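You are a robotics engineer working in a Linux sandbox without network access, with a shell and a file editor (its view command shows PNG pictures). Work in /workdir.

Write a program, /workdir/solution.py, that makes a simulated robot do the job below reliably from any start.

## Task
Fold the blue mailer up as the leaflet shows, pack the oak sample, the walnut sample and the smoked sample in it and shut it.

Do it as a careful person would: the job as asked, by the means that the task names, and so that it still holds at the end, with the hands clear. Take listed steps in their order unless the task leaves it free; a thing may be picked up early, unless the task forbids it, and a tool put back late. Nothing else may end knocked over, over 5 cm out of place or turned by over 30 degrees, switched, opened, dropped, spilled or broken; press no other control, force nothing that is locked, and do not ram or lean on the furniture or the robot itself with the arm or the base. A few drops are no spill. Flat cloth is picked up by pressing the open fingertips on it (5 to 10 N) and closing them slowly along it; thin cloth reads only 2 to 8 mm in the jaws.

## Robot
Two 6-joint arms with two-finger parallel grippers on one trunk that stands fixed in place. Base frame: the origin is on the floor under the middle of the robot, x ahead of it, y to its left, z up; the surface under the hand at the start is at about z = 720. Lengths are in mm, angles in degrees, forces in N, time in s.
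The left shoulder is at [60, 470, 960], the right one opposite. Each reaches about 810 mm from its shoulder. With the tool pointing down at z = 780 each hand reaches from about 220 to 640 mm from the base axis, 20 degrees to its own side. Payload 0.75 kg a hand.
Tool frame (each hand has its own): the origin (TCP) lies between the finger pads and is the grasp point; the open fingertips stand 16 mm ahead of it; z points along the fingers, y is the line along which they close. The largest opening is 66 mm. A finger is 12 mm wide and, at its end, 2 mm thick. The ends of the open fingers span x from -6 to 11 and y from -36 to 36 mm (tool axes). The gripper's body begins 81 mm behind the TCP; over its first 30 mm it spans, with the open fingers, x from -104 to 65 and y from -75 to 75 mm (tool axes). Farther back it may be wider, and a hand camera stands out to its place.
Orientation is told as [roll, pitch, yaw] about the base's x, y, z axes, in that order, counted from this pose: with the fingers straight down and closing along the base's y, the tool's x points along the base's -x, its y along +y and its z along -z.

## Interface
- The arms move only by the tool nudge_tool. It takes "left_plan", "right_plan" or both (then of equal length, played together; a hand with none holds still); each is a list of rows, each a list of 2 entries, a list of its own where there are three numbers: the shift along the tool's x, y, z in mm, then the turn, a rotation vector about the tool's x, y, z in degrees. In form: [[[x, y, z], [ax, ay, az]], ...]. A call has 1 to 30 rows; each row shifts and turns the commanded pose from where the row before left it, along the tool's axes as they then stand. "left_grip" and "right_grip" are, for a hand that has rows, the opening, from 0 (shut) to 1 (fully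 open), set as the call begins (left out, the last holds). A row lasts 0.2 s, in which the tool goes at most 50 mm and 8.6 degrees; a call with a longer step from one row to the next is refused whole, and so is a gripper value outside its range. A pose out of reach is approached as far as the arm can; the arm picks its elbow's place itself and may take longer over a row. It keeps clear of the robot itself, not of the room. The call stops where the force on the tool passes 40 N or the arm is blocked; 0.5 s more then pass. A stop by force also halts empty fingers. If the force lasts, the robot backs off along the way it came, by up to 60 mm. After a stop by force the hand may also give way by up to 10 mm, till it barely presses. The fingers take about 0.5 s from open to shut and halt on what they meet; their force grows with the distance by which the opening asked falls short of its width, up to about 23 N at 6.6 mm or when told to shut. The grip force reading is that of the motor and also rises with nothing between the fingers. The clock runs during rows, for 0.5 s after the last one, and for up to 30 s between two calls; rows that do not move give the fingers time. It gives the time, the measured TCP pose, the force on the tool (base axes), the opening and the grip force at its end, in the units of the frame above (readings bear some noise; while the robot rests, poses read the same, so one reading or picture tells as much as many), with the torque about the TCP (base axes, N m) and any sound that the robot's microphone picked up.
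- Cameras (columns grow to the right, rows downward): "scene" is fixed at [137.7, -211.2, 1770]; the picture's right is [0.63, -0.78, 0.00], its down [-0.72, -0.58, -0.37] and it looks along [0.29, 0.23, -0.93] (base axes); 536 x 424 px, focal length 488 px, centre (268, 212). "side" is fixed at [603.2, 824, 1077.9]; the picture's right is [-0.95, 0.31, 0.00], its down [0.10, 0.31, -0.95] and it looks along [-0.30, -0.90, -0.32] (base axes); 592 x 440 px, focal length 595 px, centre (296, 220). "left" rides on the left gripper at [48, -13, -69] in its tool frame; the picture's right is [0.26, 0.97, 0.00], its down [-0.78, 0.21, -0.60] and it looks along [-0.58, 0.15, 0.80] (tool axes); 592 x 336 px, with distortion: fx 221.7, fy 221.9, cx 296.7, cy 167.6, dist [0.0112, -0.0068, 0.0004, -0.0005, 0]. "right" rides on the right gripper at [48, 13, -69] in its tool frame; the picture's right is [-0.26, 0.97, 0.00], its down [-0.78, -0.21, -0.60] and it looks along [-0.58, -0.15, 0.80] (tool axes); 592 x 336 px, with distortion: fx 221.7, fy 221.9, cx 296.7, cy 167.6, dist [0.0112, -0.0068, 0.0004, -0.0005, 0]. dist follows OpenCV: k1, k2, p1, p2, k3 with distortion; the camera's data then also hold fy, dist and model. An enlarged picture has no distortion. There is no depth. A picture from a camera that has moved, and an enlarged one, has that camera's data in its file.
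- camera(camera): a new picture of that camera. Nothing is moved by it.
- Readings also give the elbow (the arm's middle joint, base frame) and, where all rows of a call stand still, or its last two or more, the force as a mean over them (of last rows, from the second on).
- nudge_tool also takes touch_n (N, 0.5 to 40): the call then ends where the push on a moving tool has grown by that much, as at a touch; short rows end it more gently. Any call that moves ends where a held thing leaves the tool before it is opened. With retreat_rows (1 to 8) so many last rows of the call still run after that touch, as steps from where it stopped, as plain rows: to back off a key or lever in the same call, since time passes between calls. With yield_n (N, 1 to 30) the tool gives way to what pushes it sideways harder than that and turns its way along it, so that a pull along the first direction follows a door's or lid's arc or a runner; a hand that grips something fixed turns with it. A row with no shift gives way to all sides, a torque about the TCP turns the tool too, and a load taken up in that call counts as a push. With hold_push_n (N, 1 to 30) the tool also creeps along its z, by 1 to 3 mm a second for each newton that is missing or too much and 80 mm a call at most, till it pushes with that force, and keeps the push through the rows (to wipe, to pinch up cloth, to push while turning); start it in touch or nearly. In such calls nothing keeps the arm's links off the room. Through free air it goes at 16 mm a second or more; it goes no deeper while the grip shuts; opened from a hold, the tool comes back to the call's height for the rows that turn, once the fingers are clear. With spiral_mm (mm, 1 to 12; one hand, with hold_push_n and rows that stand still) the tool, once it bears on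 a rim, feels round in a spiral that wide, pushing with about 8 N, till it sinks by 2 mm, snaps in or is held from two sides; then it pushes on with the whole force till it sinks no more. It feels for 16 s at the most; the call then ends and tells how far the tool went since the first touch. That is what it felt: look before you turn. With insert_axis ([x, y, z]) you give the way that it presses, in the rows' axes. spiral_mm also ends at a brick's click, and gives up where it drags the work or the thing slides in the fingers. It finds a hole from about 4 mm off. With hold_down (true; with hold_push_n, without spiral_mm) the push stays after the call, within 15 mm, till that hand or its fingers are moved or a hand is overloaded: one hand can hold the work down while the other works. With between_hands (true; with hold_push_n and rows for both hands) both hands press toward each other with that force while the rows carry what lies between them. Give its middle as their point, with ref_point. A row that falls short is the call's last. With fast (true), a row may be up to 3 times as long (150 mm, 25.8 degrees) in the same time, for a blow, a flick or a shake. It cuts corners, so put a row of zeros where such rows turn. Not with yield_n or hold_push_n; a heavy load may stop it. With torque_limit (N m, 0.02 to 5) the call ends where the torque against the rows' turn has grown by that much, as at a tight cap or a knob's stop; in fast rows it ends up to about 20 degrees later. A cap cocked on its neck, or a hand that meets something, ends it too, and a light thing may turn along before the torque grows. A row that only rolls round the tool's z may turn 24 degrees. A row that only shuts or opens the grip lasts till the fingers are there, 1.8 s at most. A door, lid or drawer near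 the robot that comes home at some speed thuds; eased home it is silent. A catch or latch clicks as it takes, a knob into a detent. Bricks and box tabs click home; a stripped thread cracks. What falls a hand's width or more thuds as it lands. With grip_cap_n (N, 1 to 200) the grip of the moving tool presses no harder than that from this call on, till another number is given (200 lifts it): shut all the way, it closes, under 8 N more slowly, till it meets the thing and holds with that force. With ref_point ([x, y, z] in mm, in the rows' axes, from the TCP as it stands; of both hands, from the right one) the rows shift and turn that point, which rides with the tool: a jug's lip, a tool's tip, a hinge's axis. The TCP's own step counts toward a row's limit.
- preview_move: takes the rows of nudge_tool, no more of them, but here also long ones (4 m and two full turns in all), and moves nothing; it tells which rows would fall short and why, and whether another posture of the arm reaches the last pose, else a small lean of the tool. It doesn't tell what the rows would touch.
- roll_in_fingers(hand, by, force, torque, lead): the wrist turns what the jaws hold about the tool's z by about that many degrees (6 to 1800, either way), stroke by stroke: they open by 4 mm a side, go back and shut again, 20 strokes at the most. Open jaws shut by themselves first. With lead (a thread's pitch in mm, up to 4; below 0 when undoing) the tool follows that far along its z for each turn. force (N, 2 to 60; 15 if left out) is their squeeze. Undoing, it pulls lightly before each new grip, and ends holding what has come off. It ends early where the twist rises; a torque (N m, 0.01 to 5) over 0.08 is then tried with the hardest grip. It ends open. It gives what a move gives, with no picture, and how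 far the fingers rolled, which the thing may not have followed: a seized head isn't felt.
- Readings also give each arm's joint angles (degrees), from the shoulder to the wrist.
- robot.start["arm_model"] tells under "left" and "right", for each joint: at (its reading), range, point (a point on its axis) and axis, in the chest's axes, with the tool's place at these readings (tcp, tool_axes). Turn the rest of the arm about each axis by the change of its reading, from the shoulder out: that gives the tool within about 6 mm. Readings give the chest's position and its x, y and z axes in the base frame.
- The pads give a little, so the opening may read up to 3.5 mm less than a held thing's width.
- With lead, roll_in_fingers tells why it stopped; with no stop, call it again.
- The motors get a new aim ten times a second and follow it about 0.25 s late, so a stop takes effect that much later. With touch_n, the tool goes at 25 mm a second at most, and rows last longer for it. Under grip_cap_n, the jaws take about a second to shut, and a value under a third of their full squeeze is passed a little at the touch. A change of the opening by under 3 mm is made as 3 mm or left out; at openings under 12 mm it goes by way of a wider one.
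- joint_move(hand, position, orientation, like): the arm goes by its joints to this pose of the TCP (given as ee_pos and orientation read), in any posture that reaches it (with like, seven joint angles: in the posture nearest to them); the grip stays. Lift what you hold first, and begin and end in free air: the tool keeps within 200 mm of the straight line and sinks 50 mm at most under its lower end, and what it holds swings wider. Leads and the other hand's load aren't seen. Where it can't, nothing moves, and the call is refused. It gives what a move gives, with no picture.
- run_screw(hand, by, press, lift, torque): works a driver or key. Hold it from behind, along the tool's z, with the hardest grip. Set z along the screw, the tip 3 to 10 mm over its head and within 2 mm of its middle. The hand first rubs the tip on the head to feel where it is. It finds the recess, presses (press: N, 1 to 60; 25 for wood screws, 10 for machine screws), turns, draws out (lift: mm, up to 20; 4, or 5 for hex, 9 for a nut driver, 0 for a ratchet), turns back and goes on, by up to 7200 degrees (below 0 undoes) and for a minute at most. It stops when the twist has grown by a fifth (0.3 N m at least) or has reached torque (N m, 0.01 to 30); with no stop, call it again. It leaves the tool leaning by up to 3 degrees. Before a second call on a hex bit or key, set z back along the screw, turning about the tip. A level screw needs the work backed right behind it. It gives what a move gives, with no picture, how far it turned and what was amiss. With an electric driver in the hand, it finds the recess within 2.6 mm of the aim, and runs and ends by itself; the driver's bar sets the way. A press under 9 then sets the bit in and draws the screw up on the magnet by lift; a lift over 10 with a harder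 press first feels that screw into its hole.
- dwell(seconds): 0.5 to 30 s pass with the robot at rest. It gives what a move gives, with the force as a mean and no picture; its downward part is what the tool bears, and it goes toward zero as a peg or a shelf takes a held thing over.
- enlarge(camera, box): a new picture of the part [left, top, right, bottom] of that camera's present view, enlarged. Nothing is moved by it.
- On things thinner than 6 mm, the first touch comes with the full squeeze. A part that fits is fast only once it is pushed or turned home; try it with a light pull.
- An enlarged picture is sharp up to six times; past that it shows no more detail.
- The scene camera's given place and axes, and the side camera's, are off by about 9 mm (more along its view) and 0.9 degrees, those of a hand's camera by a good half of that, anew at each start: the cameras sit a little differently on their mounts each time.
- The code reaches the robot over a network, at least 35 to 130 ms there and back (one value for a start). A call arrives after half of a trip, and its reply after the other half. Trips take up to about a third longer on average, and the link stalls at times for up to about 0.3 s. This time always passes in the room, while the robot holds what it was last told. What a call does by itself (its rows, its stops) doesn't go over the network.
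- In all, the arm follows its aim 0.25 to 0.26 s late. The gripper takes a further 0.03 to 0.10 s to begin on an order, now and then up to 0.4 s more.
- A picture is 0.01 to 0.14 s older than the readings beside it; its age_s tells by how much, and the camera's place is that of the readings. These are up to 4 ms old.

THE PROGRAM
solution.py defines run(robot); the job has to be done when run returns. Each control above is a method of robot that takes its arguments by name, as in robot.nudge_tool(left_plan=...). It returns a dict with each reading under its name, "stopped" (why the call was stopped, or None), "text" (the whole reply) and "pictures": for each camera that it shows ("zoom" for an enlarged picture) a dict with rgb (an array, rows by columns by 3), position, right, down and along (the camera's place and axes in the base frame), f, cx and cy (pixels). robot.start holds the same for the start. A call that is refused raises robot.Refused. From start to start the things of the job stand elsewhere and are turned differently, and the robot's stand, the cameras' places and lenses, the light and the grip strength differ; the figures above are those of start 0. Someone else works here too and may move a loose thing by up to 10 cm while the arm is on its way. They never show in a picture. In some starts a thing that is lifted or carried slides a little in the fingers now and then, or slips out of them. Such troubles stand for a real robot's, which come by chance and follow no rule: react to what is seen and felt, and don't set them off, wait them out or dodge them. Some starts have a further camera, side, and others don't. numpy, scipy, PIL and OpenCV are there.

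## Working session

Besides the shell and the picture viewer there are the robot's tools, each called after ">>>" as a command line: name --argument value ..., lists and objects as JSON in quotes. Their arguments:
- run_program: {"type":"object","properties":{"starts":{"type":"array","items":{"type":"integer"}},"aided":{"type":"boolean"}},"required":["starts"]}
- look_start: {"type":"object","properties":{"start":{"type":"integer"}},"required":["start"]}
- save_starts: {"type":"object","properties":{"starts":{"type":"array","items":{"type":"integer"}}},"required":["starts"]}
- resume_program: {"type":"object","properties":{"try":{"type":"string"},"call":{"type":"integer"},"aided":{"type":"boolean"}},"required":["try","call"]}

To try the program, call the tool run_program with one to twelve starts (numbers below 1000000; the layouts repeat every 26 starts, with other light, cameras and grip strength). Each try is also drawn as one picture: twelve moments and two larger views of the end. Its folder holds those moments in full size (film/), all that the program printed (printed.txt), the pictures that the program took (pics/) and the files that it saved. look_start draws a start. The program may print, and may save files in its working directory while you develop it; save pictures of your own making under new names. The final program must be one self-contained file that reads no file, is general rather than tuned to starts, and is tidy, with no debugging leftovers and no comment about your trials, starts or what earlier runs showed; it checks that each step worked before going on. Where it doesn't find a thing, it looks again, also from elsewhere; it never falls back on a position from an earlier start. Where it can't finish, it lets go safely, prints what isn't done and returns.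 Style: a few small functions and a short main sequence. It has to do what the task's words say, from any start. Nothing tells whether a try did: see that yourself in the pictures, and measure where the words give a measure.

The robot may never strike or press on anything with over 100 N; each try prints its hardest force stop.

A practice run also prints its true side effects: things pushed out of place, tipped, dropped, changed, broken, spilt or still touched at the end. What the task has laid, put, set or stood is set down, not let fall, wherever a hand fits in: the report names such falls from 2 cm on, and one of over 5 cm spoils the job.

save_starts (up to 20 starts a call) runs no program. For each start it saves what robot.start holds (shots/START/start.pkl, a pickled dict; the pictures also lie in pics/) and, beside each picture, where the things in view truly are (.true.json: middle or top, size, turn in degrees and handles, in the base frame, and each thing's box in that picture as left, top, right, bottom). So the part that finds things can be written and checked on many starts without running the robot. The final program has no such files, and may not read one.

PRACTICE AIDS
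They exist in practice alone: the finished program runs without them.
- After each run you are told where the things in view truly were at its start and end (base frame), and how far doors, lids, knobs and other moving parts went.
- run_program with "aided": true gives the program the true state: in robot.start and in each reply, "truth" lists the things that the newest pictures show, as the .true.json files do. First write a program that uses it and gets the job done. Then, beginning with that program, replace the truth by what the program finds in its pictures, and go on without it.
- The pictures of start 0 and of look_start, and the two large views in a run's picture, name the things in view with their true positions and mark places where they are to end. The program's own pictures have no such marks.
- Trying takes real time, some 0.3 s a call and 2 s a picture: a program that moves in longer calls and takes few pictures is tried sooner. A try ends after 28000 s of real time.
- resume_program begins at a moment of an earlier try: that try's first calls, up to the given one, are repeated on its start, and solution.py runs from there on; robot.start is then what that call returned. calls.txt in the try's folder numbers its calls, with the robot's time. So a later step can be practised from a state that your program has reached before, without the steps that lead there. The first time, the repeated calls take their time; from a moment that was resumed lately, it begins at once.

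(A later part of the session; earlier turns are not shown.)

```bash
cd /workdir; cat src/d_vision.py src/e_eyes.py src/f_moves.py
```

```text
# ---------------------------------------------------------------- seeing

def block(xs, ys, zs):
    return np.array([(x, y, z) for x in xs for y in ys for z in zs], float)


BEAM = block((0, 182), (-560, 560), (820, 880))


def hand_hulls(width):
    """Convex parts of a hand, from its fingertips: the two fingers first."""
    fingers = [np.vstack([block((-6, 6), (0, 2), (0,)), block((-24, 25), (0, 27), (-50,)),
                          block((-30, 32), (3, 32), (-62, -97))]) * (1, side, 1) + (0, side * width / 2, 0)
               for side in (-1, 1)]
    return fingers + [block((-27, 27), (-75, 75), (-97, -122)), block((-30, 25), (-25, 25), (-122, -200)),
                      block((-108, -30), (-24, 24), (-105, -165)), block((27, 63), (-25, 25), (-72, -115))]


def arm_hulls(arm):
    """Convex parts of a whole arm in the base frame."""
    points = arm.chain(arm.joints + arm.offset)[1]
    links = [np.vstack([points[a] + block(*[(-size, size)] * 3), points[b] + block(*[(-size, size)] * 3)])
             for a, b, size in ((1, 2, 70), (2, 3, 40), (3, 4, 32))]
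    return [carry(arm.tip(), hull) for hull in hand_hulls(arm.width)] + links


class View:
    """A picture without distortion, with the true place of its camera and a mask of what the robot hides."""

    def __init__(self, picture, camera, hulls=(), margin=4):
        self.focal = np.array([picture["f"], picture.get("fy", picture["f"])])
        self.centre = np.array([picture["cx"], picture["cy"]]) - 0.5
        self.camera = camera
        rgb = picture["rgb"]
        if "dist" in picture:
            matrix = np.array([[self.focal[0], 0, self.centre[0]], [0, self.focal[1], self.centre[1]], [0, 0, 1]])
            rgb = cv2.undistort(rgb, matrix, np.array(picture["dist"]))
        self.rgb = rgb.astype(np.float32)
        self.blue = self.rgb[..., 2] - self.rgb[..., 0]
        self.hidden = np.zeros(self.blue.shape, np.uint8)
        for hull in hulls:
            self.hide(hull)
        self.hidden = cv2.dilate(self.hidden, np.ones((2 * margin + 1,) * 2, np.uint8))

    def hide(self, hull):
        shares = np.linspace(0, 1, 12)[:, None, None, None]
        points = (hull[:, None] * shares + hull * (1 - shares)).reshape(-1, 3)
        points = points[carry(inverse(self.camera), points)[:, 2] > 8]
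        if len(points) > 2:
            cv2.fillConvexPoly(self.hidden, cv2.convexHull(self.pixels(points).astype(np.int32)), 1)

    def pixels(self, points, camera=None):
        local = carry(inverse(self.camera if camera is None else camera), points)
        return self.centre + self.focal * local[..., :2] / np.maximum(local[..., 2:], 1)

    def sample(self, image, pixels, outside=0):
        pixels = pixels.astype(np.float32)
        return cv2.remap(image, pixels[..., 0], pixels[..., 1], cv2.INTER_LINEAR, borderValue=(outside,) * 4)

    def blueness(self):
        """From 0 for grey things to 1 for the card, whatever the light's colour."""
        ratio = cv2.GaussianBlur(self.blue / (self.rgb[..., 2] + self.rgb[..., 0] + 40), (0, 0), 0.7)
        grey = np.clip(np.percentile(ratio, 25), -0.08, 0.08)
        return np.clip((ratio - grey - 0.05) / 0.08, 0, 1)


class Edges:
    """Points of the mailer's outline that a view should show, matched to the edges of the blue in it."""

    def __init__(self, view, mailer, reach):
        self.view, eye = view, view.camera[:3, 3]
        self.flat, points, normals = {}, [], []
        for name, frame in mailer.frames().items():
            face = CARD if carry(inverse(frame), eye)[2] > CARD / 2 else 0
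            self.flat[name] = RIMS[name][:, :3] + (0, 0, face)
            points.append(carry(frame, self.flat[name]))
            normals.append(RIMS[name][:, 3:] @ frame[:3, :3].T)
        points, normals = np.vstack(points), np.vstack(normals)
        along = np.vstack([np.cross(RIMS[name][:, 3:], (0, 0, 1)) @ frame[:3, :3].T
                           for name, frame in mailer.frames().items()])
        pixels = view.pixels(points)
        way = view.pixels(points + along) - pixels
        self.normals = way[:, ::-1] * (1, -1) / (np.linalg.norm(way, axis=1, keepdims=True) + 1e-9)
        self.normals *= np.sign(((view.pixels(points + normals) - pixels) * self.normals).sum(axis=1, keepdims=True))
        depth = carry(inverse(view.camera), points)[:, 2]
        self.scale = np.maximum(depth, 20) / view.focal[0]
        outward = (self.normals @ view.camera[:3, :2].T) * np.maximum(2 * self.scale, 4)[:, None]
        shown = ((depth > 25) & (view.sample(view.hidden, pixels[None], 1)[0] == 0)
                 & (mailer.covers(eye, points - 0.3 * normals) > 0.985) & np.isinf(mailer.covers(eye, points + outward)))
        offsets, strength = self.search(pixels, reach / self.scale)
        self.shown, self.found = shown, shown & (strength > 7)
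        self.targets = pixels + offsets[:, None] * self.normals

    def search(self, pixels, reach):
        reach = np.clip(reach, 2, 60)[:, None]
        steps = np.arange(-reach.max() - 4, reach.max() + 4, 0.5)
        lines = pixels[:, None] + steps[:, None] * self.normals[:, None]
        fall = -2 * ndimage.gaussian_filter1d(self.view.sample(self.view.blue, lines, np.nan), 2.5, axis=1, order=1)
        fall = np.nan_to_num(fall) * (self.view.sample(self.view.hidden, lines, 1) == 0)
        peaks = (fall > np.roll(fall, 1, axis=1)) & (fall >= np.roll(fall, -1, axis=1)) & (np.abs(steps) <= reach)
        best = (peaks * fall * np.exp(-0.5 * (steps / reach) ** 2)).argmax(axis=1).clip(1, len(steps) - 2)
        before, peak, after = (fall[np.arange(len(best)), best + shift] for shift in (-1, 0, 1))
        fine = np.clip((before - after) / (2 * (before - 2 * peak + after) - 1e-6), -1, 1)
        return steps[best] + 0.5 * fine, np.where((before > 0) & (after > 0) & (best > 1), 2 * peak, 0)

    def misses(self, frames, camera=None):
        """How far, in mm, each matched point lies from its edge."""
        points = np.vstack([carry(frames[name], flat) for name, flat in self.flat.items()])[self.found]
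        offsets = self.view.pixels(points, camera) - self.targets[self.found]
        return (offsets * self.normals[self.found]).sum(axis=1) * self.scale[self.found]

    def agreement(self, frames):
        """The share of the outline in view that lies on an edge."""
        return (np.abs(self.misses(frames)) < np.maximum(1.5, self.scale[self.found])).sum() / max(self.shown.sum(), 1)


def robust(misses, scale):
    return misses / np.sqrt(1 + np.abs(misses) / scale + (misses / scale) ** 2 / 4) / scale


def shifted(matrix, change, pivot):
    """A pose shifted by change[:3] and turned about the pivot by change[3:]."""
    return pose(change[:3]) @ hinge(pivot, change[3:], 1) @ matrix


def locate_camera(view, mailer, pivot, slack):
    """Move a view's camera till it sees the mailer's outline where the picture has it. Tells how well it does."""
    first, change, frames = view.camera, np.zeros(6), mailer.frames()
    prior = np.repeat(slack, 3)
    for reach in np.geomspace(3 * slack[0], 2, 7):
        edges = Edges(view, mailer, reach)
        change = least_squares(lambda x: np.r_[robust(edges.misses(frames, shifted(first, x, pivot)), reach / 4),
                                               x / prior], change, max_nfev=8).x
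        view.camera = shifted(first, change, pivot)
    return edges.agreement(frames) if edges.found.sum() > 40 else 0.0


def table_map(view, image, height, step):
    """An image as seen from straight above on a level plane, and the base x, y of each of its pixels."""
    grid = np.dstack(np.meshgrid(np.arange(0, 900, step), np.arange(-700, 700, step)))
    pixels = view.pixels(np.dstack([grid, np.full(grid.shape[:2], height)]))
    return view.sample(image, pixels), view.sample(view.hidden, pixels, 1) == 0, grid


def find_blank(view, step=4.0):
    """Where the flat blank lies in a view from above, and how well the blue fits it (0 to 1)."""
    blue, seen, grid = table_map(view, view.blueness(), TABLE + CARD, step)
    evidence = np.pad((2 * blue - 1) * seen, 75).astype(np.float32)
    best = (-np.inf,)
    for yaw in range(-180, 180, 3):
        shape = np.zeros((151, 151), np.float32)
        for *_, outline in PANELS.values():
            cv2.fillPoly(shape, [np.round(outline @ turn((0, 0, yaw))[:2, :2].T / step + 75).astype(np.int32)], 1)
        _, score, _, (column, row) = cv2.minMaxLoc(cv2.matchTemplate(evidence, shape, cv2.TM_CCORR))
        best = max(best, (score / shape.sum(), *grid[row, column], yaw))
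    return Mailer(flat_pose(*best[1:])), best[0]


def finger_corners(view, arm):
    """The pixels of the open fingertips' inner corners on the camera's side, seen against the blue card."""
    blue = cv2.GaussianBlur(view.rgb[..., 2], (0, 0), 1)
    corners = []
    for side in (-1, 1):
        column, row = view.pixels(carry(arm.tip(), (6, side * arm.width / 2, 0))).astype(int)
        left, top = max(column - 75, 0), max(row - 75, 0)
        patch = blue[top:row + 75, left:column + 75].astype(np.uint8)
        labels, _ = ndimage.label(patch < cv2.threshold(patch, 0, 255, cv2.THRESH_OTSU)[0])
        rows, columns = np.nonzero(labels == np.bincount(labels.ravel(), minlength=2)[1:].argmax() + 1)
        lead = -0.6 * side * columns - 0.8 * rows
        foremost = lead > lead.max() - 0.7
        corners.append((left + columns[foremost].mean(), top + rows[foremost].mean()))
    return np.array(corners)


# ---------------------------------------------------------------- knowing where things are

def aimed(position, lean=0.0, toward=0.0, twist=0.0):
    """A fingertip pose in the mailer's frame, for the right hand.

    Upright and untwisted, the fingers close along v with the camera on the right. The hand then leans by
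    `lean` in the direction `toward` (0: right, 90: toward the lid).
    """
    axis = turn((0, 0, toward)) @ (0, 1, 0)
    return pose(position, turn(axis * lean) @ turn((0, 0, twist)) @ np.diag([1.0, -1, -1]))


def for_hand(name, matrix):
    """A right hand's pose in the mailer's frame, mirrored if it is for the left."""
    return matrix if name == "right" else np.diag([-1.0, 1, 1, 1]) @ matrix @ np.diag([1.0, -1, 1, 1])


class Eyes:
    """Calibrates the arms and cameras on the mailer, and keeps track of it."""

    def __init__(self, rig):
        self.rig = rig
        self.scene = camera_pose(rig.robot.start["pictures"]["scene"])
        self.mailer = None
        self.sightings = []
        self.tips_seen = {}

    def view(self, camera, box=None):
        picture = self.rig.picture(camera, box)
        arms = self.rig.arms
        hulls = [BEAM] + [hull for arm in arms.values() if arm.name != camera for hull in arm_hulls(arm)]
        if camera == "scene":
            return View(picture, self.scene, hulls, margin=int(picture["f"] / 90))
        arm = arms[camera]
        return View(picture, arm.tip() @ inverse(TIP) @ arm.mount, hulls + arm_hulls(arm)[:2])

    def find_fingertips(self, name):
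        """Measure where the open fingertips stand before the hand's camera."""
        arm = self.rig.arms[name]
        view = self.view(name, (166, 36, 426, 186))
        pixels = finger_corners(view, arm)
        corners = carry(TIP, [(6, side * arm.width / 2, 0) for side in (-1, 1)])
        centre = corners.mean(axis=0)

        def misses(change):
            seen = view.pixels(corners, shifted(arm.mount, change, centre))
            return np.r_[(seen - pixels).ravel(), change[:3] / 20, change[3:]]

        fit = least_squares(misses, np.zeros(6))
        if np.linalg.norm(fit.x[:3]) > 28 or np.abs(fit.fun).max() > 3:
            return False
        arm.mount = shifted(arm.mount, fit.x, centre)
        return True

    def sight(self, name, slack):
        """Note where a hand truly stands over the mailer, for the calibration."""
        arm = self.rig.arms[name]
        view = self.view(name)
        if locate_camera(view, self.mailer, arm.tip()[:3, 3], slack) < 0.7:
            return False
        self.sightings.append((name, arm.joints.copy(), inverse(self.mailer.place) @ view.camera))
        return True

    def calibrate(self):
        """Fit the joints' offsets and the mailer's place to all sightings."""
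        arms, place = self.rig.arms, self.mailer.place
        start = np.array([*place[:2, 3], yaw_of(place)])

        def misses(x):
            offsets = dict(zip(arms, x[3:].reshape(2, 6)))
            result = [(x[:3] - start) / (8, 8, 2), x[3:] / np.tile((1.5, 0.5, 0.5, 3, 3, 3), 2)]
            for name, joints, seen in self.sightings:
                model = arms[name].chain(joints + offsets[name])[0] @ TIP
                truth = flat_pose(*x[:3]) @ seen @ inverse(arms[name].mount) @ TIP
                result += [(truth[:3, 3] - model[:3, 3]) / 0.7, turn_vector(truth[:3, :3] @ model[:3, :3].T) / 0.5]
            return np.concatenate(result)

        fit = least_squares(misses, np.r_[start, np.ravel([arm.offset for arm in arms.values()])], loss="soft_l1")
        self.mailer.place = flat_pose(*fit.x[:3])
        for arm, offset in zip(arms.values(), fit.x[3:].reshape(2, 6)):
            arm.offset = offset
        return fit.fun[15:].reshape(-1, 6)



# ---------------------------------------------------------------- working the card

def heading(angle):
    return turn((0, 0, angle))[:, 0]


def finger(point, out, twist, lean=0.0, tilt=0.0, width=0.0):
    """The right hand's pose that has the finger on the side `out` (a heading) with its tip at the point.

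    The hand leans toward `out`, and tilts toward its camera.
    """
    upright = aimed((0, 0, 0), tilt, twist, twist)
    side = np.sign(upright[:3, 1] @ heading(out))
    corner = 6 * np.clip(tilt / 10, -1, 1)
    return pose(point, turn(heading(out + 90) * lean)) @ upright @ pose((-corner, -side * width / 2, 0))


def swung(panel, point, angle):
    """Where a point of the flat blank gets to when the panel's crease alone is folded."""
    _, pivot, way, _ = PANELS[panel]
    return carry(hinge(pivot, (way[1], -way[0], 0), angle), point)
```

```bash
cd /workdir; cat dev/hook.py dev/common.py dev/e16.py dev/e17.py dev/e14.py dev/e15.py dev/dry.py dev/reach.py dev/build.sh dev/show.py
```

```text
# ---- dev hooks
import pickle, os
from PIL import Image as _Image
_out=open('log.txt','w'); _n=[0]; _LOG=[]
def say(*a):
    with np.printoptions(precision=1,suppress=True,linewidth=200): print(*a,file=_out,flush=True)
class Spy:
    def __init__(s,r): s._r=r; s.start=r.start; s.Refused=r.Refused; s.truth={}; s.calls=0; s.note(r.start)
    def note(s,r):
        s.fresh=[t['name'] for t in r.get('truth') or []]
        for t in r.get('truth') or []: s.truth[t['name']]=t
    def __getattr__(s,k):
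        def f(**kw):
            r=getattr(s._r,k)(**kw); s.calls+=1; s.note(r)
            t=[l for l in r.get('text','').split('\n') if l and not l.startswith(('left_','right_','chest','clock','left joints','right joints'))]
            if t and k not in('camera','enlarge'): say('   #%d'%s.calls,*t)
            return r
        return f
    def angles(s):
        return ' '.join('%s=%.1f'%(''.join(w[0] for w in n.split()[2:]) if len(n.split())>3 else n.split()[2],s.truth[n]['now']) for n in sorted(s.fresh) if 'now' in s.truth[n] and abs(s.truth[n]['now'])>.25)
    def place(s):
        t=s.truth['blue mailer']; return flat_pose(t['centre'][0],t['centre'][1],t['yaw'])
def overlay(view,mailer=None,reach=4):
    im=view.rgb.astype(np.uint8).copy()
    cs,_=cv2.findContours(view.hidden,cv2.RETR_LIST,cv2.CHAIN_APPROX_NONE); cv2.drawContours(im,cs,-1,(255,0,255),1)
    if mailer is not None:
        e=Edges(view,mailer,reach); fr=mailer.frames(); P=view.pixels(np.vstack([carry(fr[n],f) for n,f in e.flat.items()]))
        for p,sh,fo in zip(P,e.shown,e.found):
            if sh: cv2.circle(im,tuple((p*16).astype(int)),14,(0,255,0) if fo else (255,0,0),-1,cv2.LINE_AA,4)
    return im
def keep(im,tag):
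    _n[0]+=1; _Image.fromarray(im).save('v%03d_%s.jpg'%(_n[0],tag.replace(' ','_')),quality=92)
def snap(rig,mailer,tag,half=150,cams=('side',),at=(0,0,50)):
    for cam in cams:
        if cam in HANDS: keep(rig.picture(cam)['rgb'],tag); continue
        p=rig.robot.start['pictures'][cam] if cam in rig.robot.start.get('pictures',{}) else rig.pics[cam]
        v=View(p,camera_pose(p)); P=carry(mailer.place,at); q=v.pixels(P); H,W=p['rgb'].shape[:2]
        h=min(half*p['f']/np.linalg.norm(P-p['position']),H/2); w=h*W/H; x=np.clip(q[0],w,W-w); y=np.clip(q[1],h,H-h)
        keep(rig.picture(cam,[x-w,y-h,x+w,y+h])['rgb'],tag)
    say('#%d'%rig.robot.calls,tag,rig.robot.angles(),'box',[rig.robot.truth['blue mailer'][k] for k in('centre','yaw','tilt')] if 'blue mailer' in rig.robot.fresh else '')

_take=Rig.take
def _logged(self,reply):
    try: _take(self,reply)
    finally:
        _LOG.append({n:dict(q=a.joints.copy(),cmd=a.command.copy(),goal=a.goal.copy(),F=a.force.copy(),M=np.array(reply[n+'_ft_torque']),push=a.push.copy(),drive=a.drive.copy()) for n,a in self.arms.items()})
        pickle.dump(_LOG,open('joints.pkl','wb'))
Rig.take=_logged

def park(rig):
    rig.move({n:flat_pose(340,0,-90)@for_hand(n,aimed((300,0,230),twist=-45)) for n in HANDS},speed=40)
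def calib(rig,eyes):
    park(rig)
    v=eyes.view('scene'); eyes.mailer,score=find_blank(v)
    for name in HANDS:
        arm=rig.arms[name]; first=True
        for p in (aimed((60,10,130),twist=-45),aimed((40,10,55),twist=-45),aimed((100,30,70),twist=0),aimed((110,30,70),30,0,0),aimed((150,20,70),45,0,0),aimed((110,30,80),30,0,-60),aimed((80,30,90),20,60,-80),aimed((60,0,70),twist=-90)):
            rig.move({name:eyes.mailer.place@for_hand(name,p)},speed=30); rig.settle(name)
            if not first and name not in eyes.tips_seen: eyes.tips_seen[name]=eyes.find_fingertips(name)
            ok=eyes.sight(name,(15,4) if first else (5,2)); r=eyes.calibrate(); first=False
            if not ok: say('sight failed')
        park(rig)
    v=eyes.view('scene'); say('scene cam',locate_camera(v,eyes.mailer,eyes.mailer.place[:3,3],(15,1.5))); eyes.scene=v.camera
def checkpoint(rig,eyes,name):
    st=dict(arms={n:a.__dict__ for n,a in rig.arms.items()},eyes={k:v for k,v in eyes.__dict__.items() if k not in('rig','mailer')},mailer=eyes.mailer.__dict__,pics=rig.pics,start=rig.start0,extra={k:v for k,v in rig.__dict__.items() if k not in('robot','arms','pics','start0')})
    st['calls']=rig.robot.calls; pickle.dump(st,open('ck_%s.pkl'%(name or rig.robot.calls),'wb'))
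    if name: say('CHECKPOINT',name,'call',rig.robot.calls)
def begin(robot,ck=None,calls=None):
    spy=Spy(robot)
    if ck is None:
        rig=Rig(spy); rig.pics=robot.start['pictures']; rig.start0=robot.start; rig.base=0; return rig,Eyes(rig)
    st=pickle.load(open(ck,'rb')); spy.start=st['start']; rig=Rig(spy); eyes=Eyes(rig); rig.__dict__.update(st['extra']); rig.pics=st['pics']; rig.start0=st['start']
    for n,a in rig.arms.items(): a.__dict__.update(st['arms'][n])
    eyes.__dict__.update(st['eyes']); eyes.mailer=Mailer(None); eyes.mailer.__dict__.update(st['mailer']); spy.calls=calls or st.get('calls',0)
    return rig,eyes
def err(rig,eyes,n):
    a=rig.arms[n]; I=inverse(eyes.mailer.place); say('   ',n,'at',(I@a.tip())[:3,3],'err',(I@a.tip())[:3,3]-(I@a.aim())[:3,3],'F',I[:3,:3]@a.force)
class X:
    """experiment helper; poses/forces are given as for the right hand in the mailer frame"""
    def __init__(s,rig,eyes): s.rig=rig; s.eyes=eyes
    def go(s,speed=15,F={},grips=None,**p):
        P=s.eyes.mailer.place
        s.rig.move({n:[P@for_hand(n,x) for x in (v if isinstance(v,list) else [v])] for n,v in p.items()},speed,grips,{n:(np.reshape(f,(-1,3))*(HANDS[n],1,1))@P[:3,:3].T for n,f in F.items()})
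    def at(s,n): return for_hand(n,inverse(s.eyes.mailer.place)@s.rig.arms[n].tip())
    def err(s,*ns):
        for n in ns: err(s.rig,s.eyes,n)
    def shot(s,t,half=170,at=(0,0,50),cams=('side','scene')): snap(s.rig,s.eyes.mailer,t,half,cams,at); checkpoint(s.rig,s.eyes,None)
def cs(a): return np.cos(np.radians(a)),np.sin(np.radians(a))
def hold(x,n,u,v,force=18,lean=30,twist=0,w=0):
    x.go(30,**{n:[aimed((u,v,90),lean,0,twist),aimed((u,v,14),lean,0,twist)]},grips={n:w}); x.rig.settle(n)
    x.go(3,**{n:aimed((u,v,2+6*np.sin(np.radians(lean))),lean,0,twist)})
    x.rig.press(n,np.array((0,0,-force)))
def press(x,n,F): x.rig.press(n,x.eyes.mailer.place[:3,:3]@(np.array(F,float)*(HANDS[n],1,1)))

def catch(x,n,panel,point,out,twist,lean,tilt,tops,push=7,lift=3,off=4,cams=('side',),at=(60,100,30),half=170):
    rig=x.rig; o=heading(out); P=np.array([*point,0.3]); w=66
    f=lambda p: finger(p,out,twist,lean,tilt,w)
    tipnow=lambda: carry(x.at(n),inverse(f((0,0,0)))[:3,3])
    x.go(30,**{n:[f(P+off*o+(0,0,60)),f(P+off*o+(0,0,8))]},grips={n:w}); rig.settle(n,within=0.8)
    x.go(3,**{n:f(P+off*o)}); say('landed',tipnow()-P)
    x.go(1,**{n:f(P)},F={n:-push*o}); d=tipnow()-P; say('butted',d,d@o); x.err('left','right')
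    a0=0
    for top in tops:
        A=np.linspace(a0,top,6)[1:]; a0=top
        x.go(4,**{n:[f(swung(panel,P,a)) for a in A]},F={n:[swung(panel,P-push*o+(0,0,lift*min(a/10,1)),a)-swung(panel,P,a) for a in A]}); x.err(n); x.shot('lift%d'%top,half,at,cams)
    return f,P
def retruth(x):
    """dev only: take the mailer's change of place from the truth"""
    rig=x.rig; rig.picture('side'); now=rig.robot.place()
    if not hasattr(rig,'tfix'): rig.tfix=rig.place0@inverse(flat_pose(312,-28,-84))
    x.eyes.mailer.place=rig.tfix@now
def drag(x,n,to,force=6):
    rig=x.rig; a=rig.arms[n]; P=x.eyes.mailer.place; T=to@inverse(P)@a.aim(); d=unit(T[:3,3]-a.aim()[:3,3])
    rig.press(n,np.array((0,0,-force)))
    rig.move({n:[between(a.aim(),T,0.1),T]},8,pushes={n:(0,0,-force)+0.5*force*d}); rig.press(n,np.array((0,0,-force)))
    retruth(x); say('dragged',x.eyes.mailer.place[:3,3],yaw_of(x.eyes.mailer.place))
def unhold(x,n,up=80):
    x.rig.press(n,np.zeros(3)); x.rig.move({n:pose((0,0,up))@x.rig.arms[n].aim()},20)
def safe(fn):
    def run(robot):
        try: fn(robot)
        except Trouble as e: say('TROUBLE',str(e)[:200]); print('TROUBLE',str(e)[:100])
    return run
def ang(x,tag=''):
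    x.rig.picture('side'); r=x.rig.robot; say('#%d'%r.calls,tag,r.angles(),[r.truth['blue mailer'][k] for k in('centre','yaw','tilt')] if 'blue mailer' in r.fresh else ''); checkpoint(x.rig,x.eyes,None)
def earpose(panel,e,m,s=38,r=22,lean=45):
    sv=1 if 'back' in panel else -1
    F=m.bent({panel:e}).frames()[panel]; p=carry(inverse(m.place)@F,(85+s,sv*(51.5+r),-5))
    y=np.interp(e,(0,150),(5,-30) if sv>0 else (-10,10))
    return aimed(p,lean,y,y), (inverse(m.place)@F)[:3,2]
def sweep(x,n,g,F,a0,a1,speed=10,step=12):
    A=np.linspace(a0,a1,int(abs(a1-a0)/step)+2)[1:]
    x.go(speed,**{n:[g(a) for a in A]},F={n:[F(a) if F else (0,0,0) for a in A]})
def hold2(x,n,p,force,w,z0=100):
    up=lambda z: pose((0,0,z))@p
    x.go(30,**{n:[up(z0),up(9)]},grips={n:w}); x.rig.settle(n); x.go(3,**{n:p}); press(x,n,(0,0,-force)); retruth(x)
def ear(x,n,which,r=16):
    m=x.eyes.mailer; panel='right %s ear'%which; g=lambda e: earpose(panel,e,m,r=r)[0]; F=lambda e: 1.5*earpose(panel,e,m)[1]
    x.go(30,**{n:[aimed((200,0,100),45),pose((60,0,15))@g(-50)]},grips={n:0}); x.go(10,**{n:g(-50)})
    sweep(x,n,g,F,-50,153,6); x.rig.robot.dwell(seconds=5); ang(x,'held')
    sweep(x,n,g,None,153,70); x.go(15,**{n:pose((70,0,20))@g(70)}); ang(x,'rel')

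def holdin(x,n,u=18,v=-8,force=15,w=0):
    p=aimed((u,v,4.5),18,-30,-180); x.go(30,**{n:[aimed((170,-20,130),18,-25,-90),pose((0,0,100))@p]},grips={n:w}); hold2(x,n,p,force,w)
def tap(x,n,sv):
    g=lambda u,v: aimed((u,sv*v,42),52)
    x.go(20,**{n:[g(140,20),g(140,95),g(70,92)]},grips={n:0}); x.go(6,**{n:g(70,59)},F={n:(0,-sv*1.5,0)}); ang(x,'tapped')
    x.go(10,**{n:[g(70,85),g(140,85)]},F={n:(0,0,0)}); ang(x,'rel')
def raise_side(x,n,v=-17):
    rig=x.rig; x.go(30,**{n:aimed((220,v,100),15,0,-90)})
    f,P=catch(x,n,'right outer',(215,v),0,-90,15,0,(30,),push=5,lift=1.5,cams=())
    x.go(5,**{n:[f(swung('right outer',P,a)) for a in(20,12)]},F={n:[(-3,0,0),(0,0,0)]})
    x.go(5,**{n:[f(swung('right outer',P+(12,0,0),a)) for a in(12,1)]}); ang(x,'rel')
    g=lambda a: finger(swung('right outer',P+(-5-min(a,60)/5,0,-1),a),0,-90,15+a/6,a/5,66)
    x.go(4,**{n:g(1)}); sweep(x,n,g,lambda a:(-1.5*cs(a)[1],0,1.2*cs(a)[0]),1,92); rig.robot.dwell(seconds=4); x.shot('up',130,(70,0,60))
    sweep(x,n,g,None,92,42); x.go(20,**{n:pose((30,0,60))@g(42)}); ang(x,'rel')
def roll_side(x,n,v=-8):
    rig=x.rig
    g=lambda u,z,lean,w: finger((u,v,z),180,-90,-lean,20,w)
    pl=lambda a: swung('right outer',(190,v,-4),a)[::2]
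    x.go(20,**{n:[g(230,140,20,50),g(225,65,25,50)]},grips={n:50})
    x.go(8,**{n:[g(*pl(a),30,50) for a in(32,50,65,80,90)]},F={n:(-1,0,0)})
    arc=lambda p,d=38: (85-d*cs(p)[1]+4*cs(p)[0],63+d*cs(p)[0]+4*cs(p)[1])
    x.go(6,**{n:[g(*arc(p),30,50) for p in(15,30,45)]},F={n:(-2,0,-1)}); x.shot('p45',110,(70,0,60))
    x.go(6,**{n:[g(*arc(p),30,50) for p in(60,75,90,100)]},F={n:(-1,0,-3)}); x.shot('p100',110,(70,0,60))
    o='left' if n=='right' else 'right'; unhold(x,o,10); x.go(20,**{o:[pose((20,0,80))@x.at(o),pose((150,0,110))@x.at(o)]}); x.shot('free',110,(70,0,60))
    x.go(4,**{n:[g(43,48,15,50),g(42,35,0,50)]},F={n:(0,0,-3)}); x.shot('p120',110,(70,0,60))
    for w,z in((38,26),(26,20),(14,18)):
        x.go(4,**{n:g(91-w,z,0,w)},F={n:(0,0,-1)},grips={n:w}); rig.grip({n:w},2); x.err(n); x.shot('w%d'%w,110,(70,0,60),('side',))
    x.go(4,**{n:g(85,18,0,0)},F={n:(0,0,0)},grips={n:0}); rig.grip({n:0},5); say('width',rig.arms[n].width); x.shot('shut',110,(70,0,60),('side',))
    rig.grip({n:30},3); x.go(10,**{n:g(70,90,0,30)}); x.shot('done',110,(70,0,60))
@safe
def run(robot):
    rig,eyes=begin(robot,'/workdir/runs/026_start25/ck_a.pkl',140); x=X(rig,eyes)
    P=np.array((25,-112.8,0.3)); g=lambda a: finger(swung('front',P+(0,14,-1),a),-90,0,10,15,40)
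    x.go(20,right=[pose((0,0,40))@g(60),g(60)],grips={'right':40})
    F=lambda a:(0,3*cs(a)[1],3*cs(a)[0]-np.interp(a,(130,152),(0,6)))
    sweep(x,'right',g,F,60,128); ang(x,'at')
    for a in(134,140,146,152): sweep(x,'right',g,F,a-6,a,0.6); x.err('right'); ang(x,'at')
    rig.robot.dwell(seconds=6); x.err('right'); ang(x,'held')
    sweep(x,'right',g,None,152,66); x.go(20,right=pose((30,0,70))@g(66)); ang(x,'rel'); retruth(x)
    g=lambda a: finger(swung('back',(95,180,-1),a),90,0,10,25,50)
    x.go(30,right=[aimed((200,0,130),25),pose((70,0,0))@g(38)],grips={'right':50}); x.go(10,right=g(38))
    sweep(x,'right',g,lambda a:(0,-1.5*cs(a)[1],1.5*cs(a)[0]),38,130,15); rig.robot.dwell(seconds=3)
    sweep(x,'right',g,None,130,58,15); x.go(20,right=pose((70,0,0))@g(58)); ang(x,'rel')
    g=lambda a,u=95,r=128,lean=10: finger(swung('back',(u,51.5+r,-1),a),90,0,lean,np.interp(u,(70,95),(10,25)),0)
    x.go(15,right=[pose((70,0,0))@g(55),g(55)],grips={'right':0}); x.shot('under',cams=('side',))
    F=lambda a:(0,-1.5*cs(a)[1],1.5*cs(a)[0])
    sweep(x,'right',g,F,55,132,15); x.shot('132',cams=('side',))
    x.go(8,right=[g(132,70,110,20),g(132,62,48,25)],F={'right':[F(132),np.array(F(132))*2]}); x.shot('slid',cams=('side',))
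    sweep(x,'right',lambda a:g(a,62,48,25),lambda a:(0,-3*cs(a)[1],3*cs(a)[0]-np.interp(a,(130,152),(0,6))),132,152,0.6); x.err('right'); ang(x,'at'); rig.robot.dwell(seconds=6); x.err('right'); x.shot('held',cams=('side',))
    x.go(8,right=[g(132,62,48,25),g(130,70,110,20),g(130)],F={'right':(0,0,0)})
    sweep(x,'right',g,None,130,70,10); x.go(20,right=pose((80,0,0))@g(70)); x.shot('rel'); retruth(x)
    eyes.mailer.folds.update(front=86,back=84)
    ear(x,'right','front'); ear(x,'right','back')
    unhold(x,'left',60); hold2(x,'right',aimed((170,0,5),30),14,60)
    ear(x,'left','front'); ear(x,'left','back'); x.shot('ears',120,(0,0,40))
@safe
def run(robot):
    rig,eyes=begin(robot,'/workdir/runs/027_start25/ck_243.pkl'); x=X(rig,eyes); n='right'; v=-8; retruth(x)
    g=lambda u,z,lean,w: finger((u,v,z),180,-90,-lean,20,w)
    x.go(4,right=g(77,18,0,14),F={n:(0,0,0)},grips={n:14}); rig.grip({n:14},3); ang(x,'w14')
    rig.grip({n:0},5); say('width',rig.arms[n].width); ang(x,'shut')
    for f in (8,16,22):
        press(x,n,(0,0,-f)); rig.robot.dwell(seconds=1); x.err(n); ang(x,'down%d'%f)
    press(x,n,(0,0,0)); rig.grip({n:13},4); ang(x,'13')
    # left hand pushes the left wing
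    b=lambda a: finger(swung('back',(95,178,-1),a),90,0,10,25,50)
    x.go(30,left=[aimed((220,60,150),25),pose((70,0,0))@b(55)],grips={'left':50}); x.go(10,left=b(55))
    for a0,a1 in((55,80),(80,88),(88,96)):
        sweep(x,'left',b,lambda a:(0,-1,0),a0,a1,6); x.shot('b%d'%a1,130,(70,0,60),('side',))
    rig.grip({n:0},5); say('width',rig.arms[n].width); ang(x,'shut')
    for f in (8,16):
        press(x,n,(0,0,-f)); rig.robot.dwell(seconds=1); x.err(n); ang(x,'down%d'%f)
    press(x,n,(0,0,0)); sweep(x,'left',b,None,96,65,6); ang(x,'off')
    rig.grip({n:40},4); x.shot('open',110,(70,0,60))
@safe
def run(robot):
    rig,eyes=begin(robot,'/workdir/runs/009_start25/ck_cal.pkl'); x=X(rig,eyes); rig.place0=eyes.mailer.place.copy()
    for a in rig.arms.values(): a.push=np.zeros(3)
    hold(x,'left',0,-20,12,w=60)
    f,P=catch(x,'right','back',(92,200.8),71,-19,10,20,(40,),push=4,lift=1.2,cams=())
    x.go(6,right=[f(swung('back',P,a)) for a in(30,20,15)],F={'right':[(0,-3,0),(0,-2,0),(0,0,0)]})
    x.go(6,right=[f(swung('back',P+(5,15,0),a)) for a in(15,1)]); ang(x,'rel')
    x.go(4,right=[f(swung('back',P+(-2,-7,0),1))])
    g=lambda a: finger(swung('back',P+(-2+min(a,60)/6,-7-min(a,60)/6,0),a),71,-19,10,20+a/10,66)
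    sweep(x,'right',g,lambda a:(0,-2*cs(a)[1],1.2*cs(a)[0]),1,92); rig.robot.dwell(seconds=5); ang(x,'held')
    sweep(x,'right',g,None,92,35); x.go(20,right=[pose((70,0,10))@g(35),pose((100,-100,40))@g(35)]); ang(x,'rel')
    drag(x,'left',flat_pose(400,10,-90)); unhold(x,'left',30); retruth(x)
    hold2(x,'left',aimed((0,20,5.5),38),18,44,30)
    f,P=catch(x,'right','front',(28,-112.8),-90,0,10,24,(33,),push=9,lift=3.5,cams=())
    x.go(4,right=[f(swung('front',P,a)) for a in(25,15)],F={'right':[(0,4,0),(0,0,0)]})
    x.go(4,right=[f(swung('front',P+(0,-10,0),a)) for a in(15,2)]); ang(x,'rel')
    unhold(x,'left',20); hold2(x,'left',aimed((45,30,5.5),35),12,0,20)
    P=np.array((45,-112.8,0.3)); g=lambda a: finger(swung('front',P+(0,4+min(a,60)/6,-1),a),-90,0,10,24+min(a,60)/6,50)
    x.go(8,right=finger(P+(0,-8,3),-90,0,10,24,50),grips={'right':50})
    sweep(x,'right',g,lambda a:(0,3*cs(a)[1],3*cs(a)[0]),0,145); rig.robot.dwell(seconds=6); ang(x,'held')
    sweep(x,'right',g,None,145,62); x.go(20,right=pose((30,0,70))@g(62)); ang(x,'rel')
    unhold(x,'left',90); hold2(x,'left',aimed((185,0,5),30),14,60)
    checkpoint(rig,eyes,'a')
    g=lambda a: finger(swung('back',(102,178,-1),a),90,0,10,25,50)
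    x.go(30,right=[aimed((200,0,130),25),pose((70,0,0))@g(38)],grips={'right':50}); x.go(10,right=g(38)); x.shot('under',cams=('side',))
    sweep(x,'right',g,lambda a:(0,-1.5*cs(a)[1],1.5*cs(a)[0]),38,138,15); rig.robot.dwell(seconds=6); x.err('right'); x.shot('138',cams=('side',))
    sweep(x,'right',g,None,138,68,15); x.go(20,right=pose((80,0,0))@g(68)); x.shot('rel')
    unhold(x,'left',100); retruth(x); hold2(x,'left',aimed((40,8,6),35,-15,-5),12,30)
    checkpoint(rig,eyes,'b')
    eyes.mailer.folds.update(front=80,back=80)
    ear(x,'right','front'); ear(x,'right','back'); x.shot('ears',120,(70,0,40))
    unhold(x,'left',100); x.go(30,left=aimed((200,0,100),45)); hold2(x,'right',aimed((40,8,6),35,-15,-5),12,30)
    checkpoint(rig,eyes,'c')
    ear(x,'left','front'); ear(x,'left','back'); x.shot('ears',120,(0,0,40))
    checkpoint(rig,eyes,'d')
@safe
def run(robot):
    rig,eyes=begin(robot,'/workdir/runs/026_start25/ck_b.pkl',157); x=X(rig,eyes)
    unhold(x,'left',100); holdin(x,'left')
    eyes.mailer.folds.update(front=80,back=76)
    ear(x,'right','front'); ear(x,'right','back'); tap(x,'right',1); tap(x,'right',-1)
    raise_side(x,'right'); roll_side(x,'right')
# dry run of solution.py (dev experiment build): ideal arms, no pictures. Reports reach, wrist angle and clearances per move.
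import sys,os,pickle,numpy as np
os.makedirs('/tmp/dry',exist_ok=True); os.chdir('/tmp/dry')
G={}; exec(open('/workdir/solution.py').read(),G); globals().update({k:v for k,v in G.items() if not k.startswith('__')})
from scipy.spatial import ConvexHull
PART=['f-','f+','rail','body','D405','cam']
def dense(h):
    s=np.linspace(0,1,5)[:,None,None,None]; return np.unique((h[:,None]*s+h*(1-s)).reshape(-1,3).round(1),axis=0)
_H={}
def prep(w):
    w=round(w)
    if w not in _H: _H[w]=[(dense(h),ConvexHull(h).equations) for h in hand_hulls(w)]
    return _H[w]
BE=(dense(BEAM),ConvexHull(BEAM).equations)
def d2(A,TA,B,TB):
    M=inverse(TA)@TB
    return min((carry(M,B[0])@A[1][:,:3].T+A[1][:,3]).max(1).min(),(carry(inverse(M),A[0])@B[1][:,:3].T+B[1][:,3]).max(1).min())
class Fake:
    class Refused(Exception): pass
    start={}
    def __getattr__(s,k): return lambda **kw: {'text':'','stopped':None}
import traceback
_row=Arm.row_to
def row_to(s,j,p):
    s.__dict__.setdefault('trk',[]).append(j); return _row(s,j,p)
Arm.row_to=row_to
def send(rig,rows,grips):
    for n,w in grips.items(): rig.arms[n].width=w
    tr={n:a.__dict__.pop('trk',[]) or [a.goal] for n,a in rig.arms.items()}; N=max(map(len,tr.values())); w={}
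    def note(k,v,t=''):
        if v<w.get(k,(1e9,))[0]: w[k]=(v,t)
    for i in sorted(set(list(range(0,N,2))+[N-1])):
        T={}
        for n,a in rig.arms.items():
            j=tr[n][min(i,len(tr[n])-1)]; T[n]=a.tip(j)
            if n in rows:
                note('q5',abs(j[4]),n); note('elbow',j[2],n)
                for p,h in zip(PART,prep(a.width)):
                    if p[0]!='f': note('table',carry(T[n],h[0])[:,2].min()-TABLE,n+p)
                    note('beam',d2(BE,np.eye(4),h,T[n]),n+p)
        if np.linalg.norm(T['left'][:3,3]-T['right'][:3,3])<330:
            for p,h in zip(PART,prep(rig.arms['left'].width)):
                for q,g in zip(PART,prep(rig.arms['right'].width)): note('hands',d2(h,T['left'],g,T['right']),p+'/'+q)
    lim=dict(q5=13,elbow=24,table=10,beam=15,hands=28); bad=['%s %.0f %s'%(k,*v) for k,v in w.items() if v[0]<lim[k]]
    if bad: print(where(),'; '.join(bad))
    for a in rig.arms.values(): a.joints=a.goal.copy()
_L=open('/workdir/solution.py').read().split('\n')
def where():
    f=[x for x in traceback.extract_stack() if x.filename=='<string>']; f=max(f,key=lambda x:x.lineno if 'fn(robot)' not in _L[x.lineno-1] else 0)
    return 'L%d[%s]'%(f.lineno,_L[f.lineno-1].strip()[:45])
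Rig.send=send; Rig.take=lambda s,r:None; Rig.picture=lambda *a,**k:None
for k in('snap','retruth','ang','checkpoint','say','err'): G[k]=lambda *a,**k:None
if 'drag' in G:
    _dr=G['drag']
    def dr(x,n,to,**k): _dr(x,n,to,**k); x.eyes.mailer.place=pose((-10,-8,0))@to
    G['drag']=dr
_mv=Rig.move
def mv(s,*a,**k):
    try: _mv(s,*a,**k)
    except Trouble as e: print(where(),e); raise
Rig.move=mv
G['run'](Fake()); print('dry done')
import sys,pickle,glob; sys.path.insert(0,'/workdir')
import numpy as np
src=''.join(open(f).read() for f in sorted(glob.glob('/workdir/src/*.py')))
exec(src)
from scipy.spatial import ConvexHull
start=pickle.load(open('/workdir/shots/25/start.pkl','rb'))
ARMS={n:Arm(n,start) for n in HANDS}
def ik(n,place,p):
    a=ARMS[n]; j=a.joints.copy(); T=place@for_hand(n,p); T0=a.tip(j)
    for s in np.linspace(0,1,8)[1:]:
        j2=a.joints_for(between(T0,T,s),j)
        if j2 is None: return None
        j=j2
    return j
def dense(h):
    s=np.linspace(0,1,9)[:,None,None,None]; return np.unique((h[:,None]*s+h*(1-s)).reshape(-1,3).round(1),axis=0)
def dist(A,B):
    """approximate signed distance between convex point sets"""
    r=[]
    for a,b in((A,B),(B,A)):
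        e=ConvexHull(a).equations; r.append((dense(b)@e[:,:3].T+e[:,3]).max(1).min())
    return min(r)
def hulls(n,place,p,w): return [carry(place@for_hand(n,p),h) for h in hand_hulls(w)]
PART=['f-','f+','rail','body','D405','cam']
def card(m): return {k:carry(f,[(u,v,z) for u,v in PANELS[k][3] for z in(0,3)]) for k,f in m.frames().items()}
def check(tag,m,lim=8,**hs):
    out=[tag]; H={}
    for n,(p,w) in hs.items():
        j=ik(n,m.place,p); out.append('%s %s'%(n,'UNREACHABLE' if j is None else j.round().astype(int)))
        H[n]=hulls(n,m.place,p,w); obs=card(m)|{'BEAM':BEAM}
        for nm,h in zip(PART,H[n]):
            if h[:,2].min()<TABLE+lim and nm[0]!='f': out.append('%s-table %.0f'%(nm,h[:,2].min()-TABLE))
            for k,o in obs.items():
                if np.any(h.min(0)>o.max(0)+lim) or np.any(o.min(0)>h.max(0)+lim): continue
                d=dist(h,o)
                if d<lim: out.append('%s-%s %.0f'%(nm,k,d))
    if len(H)==2:
        d,a,b=min((dist(a,b),na,nb) for na,a in zip(PART,H['left']) for nb,b in zip(PART,H['right'])); out.append('hands %s/%s %.0f'%(a,b,d))
    print(' | '.join(out))
#!/bin/bash
cd /workdir; cat src/*.py dev/hook.py "$@" > solution.py; python3 -m py_compile solution.py
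# usage: show.py run cols width [indices or slices]
import sys; sys.path.insert(0,'/workdir/dev')
from an import *
d=rundir(sys.argv[1]); fs=sorted(glob.glob(d+'/v*.jpg'))
sel=[]
for a in sys.argv[4:]:
    if ':' in a: sel+=fs[slice(*[int(x) if x else None for x in a.split(':')])]
    elif a.lstrip('-').isdigit(): sel.append(fs[int(a)])
    else: sel+=[f for f in fs if a in f.split('/')[-1]]
sel=sel or fs
if not sel: sys.exit("no pictures")
mont([np.array(Image.open(f)) for f in sel],int(sys.argv[2]),int(sys.argv[3]),labels=[str(fs.index(f))+' '+f.split('/')[-1][5:-4] for f in sel])
```

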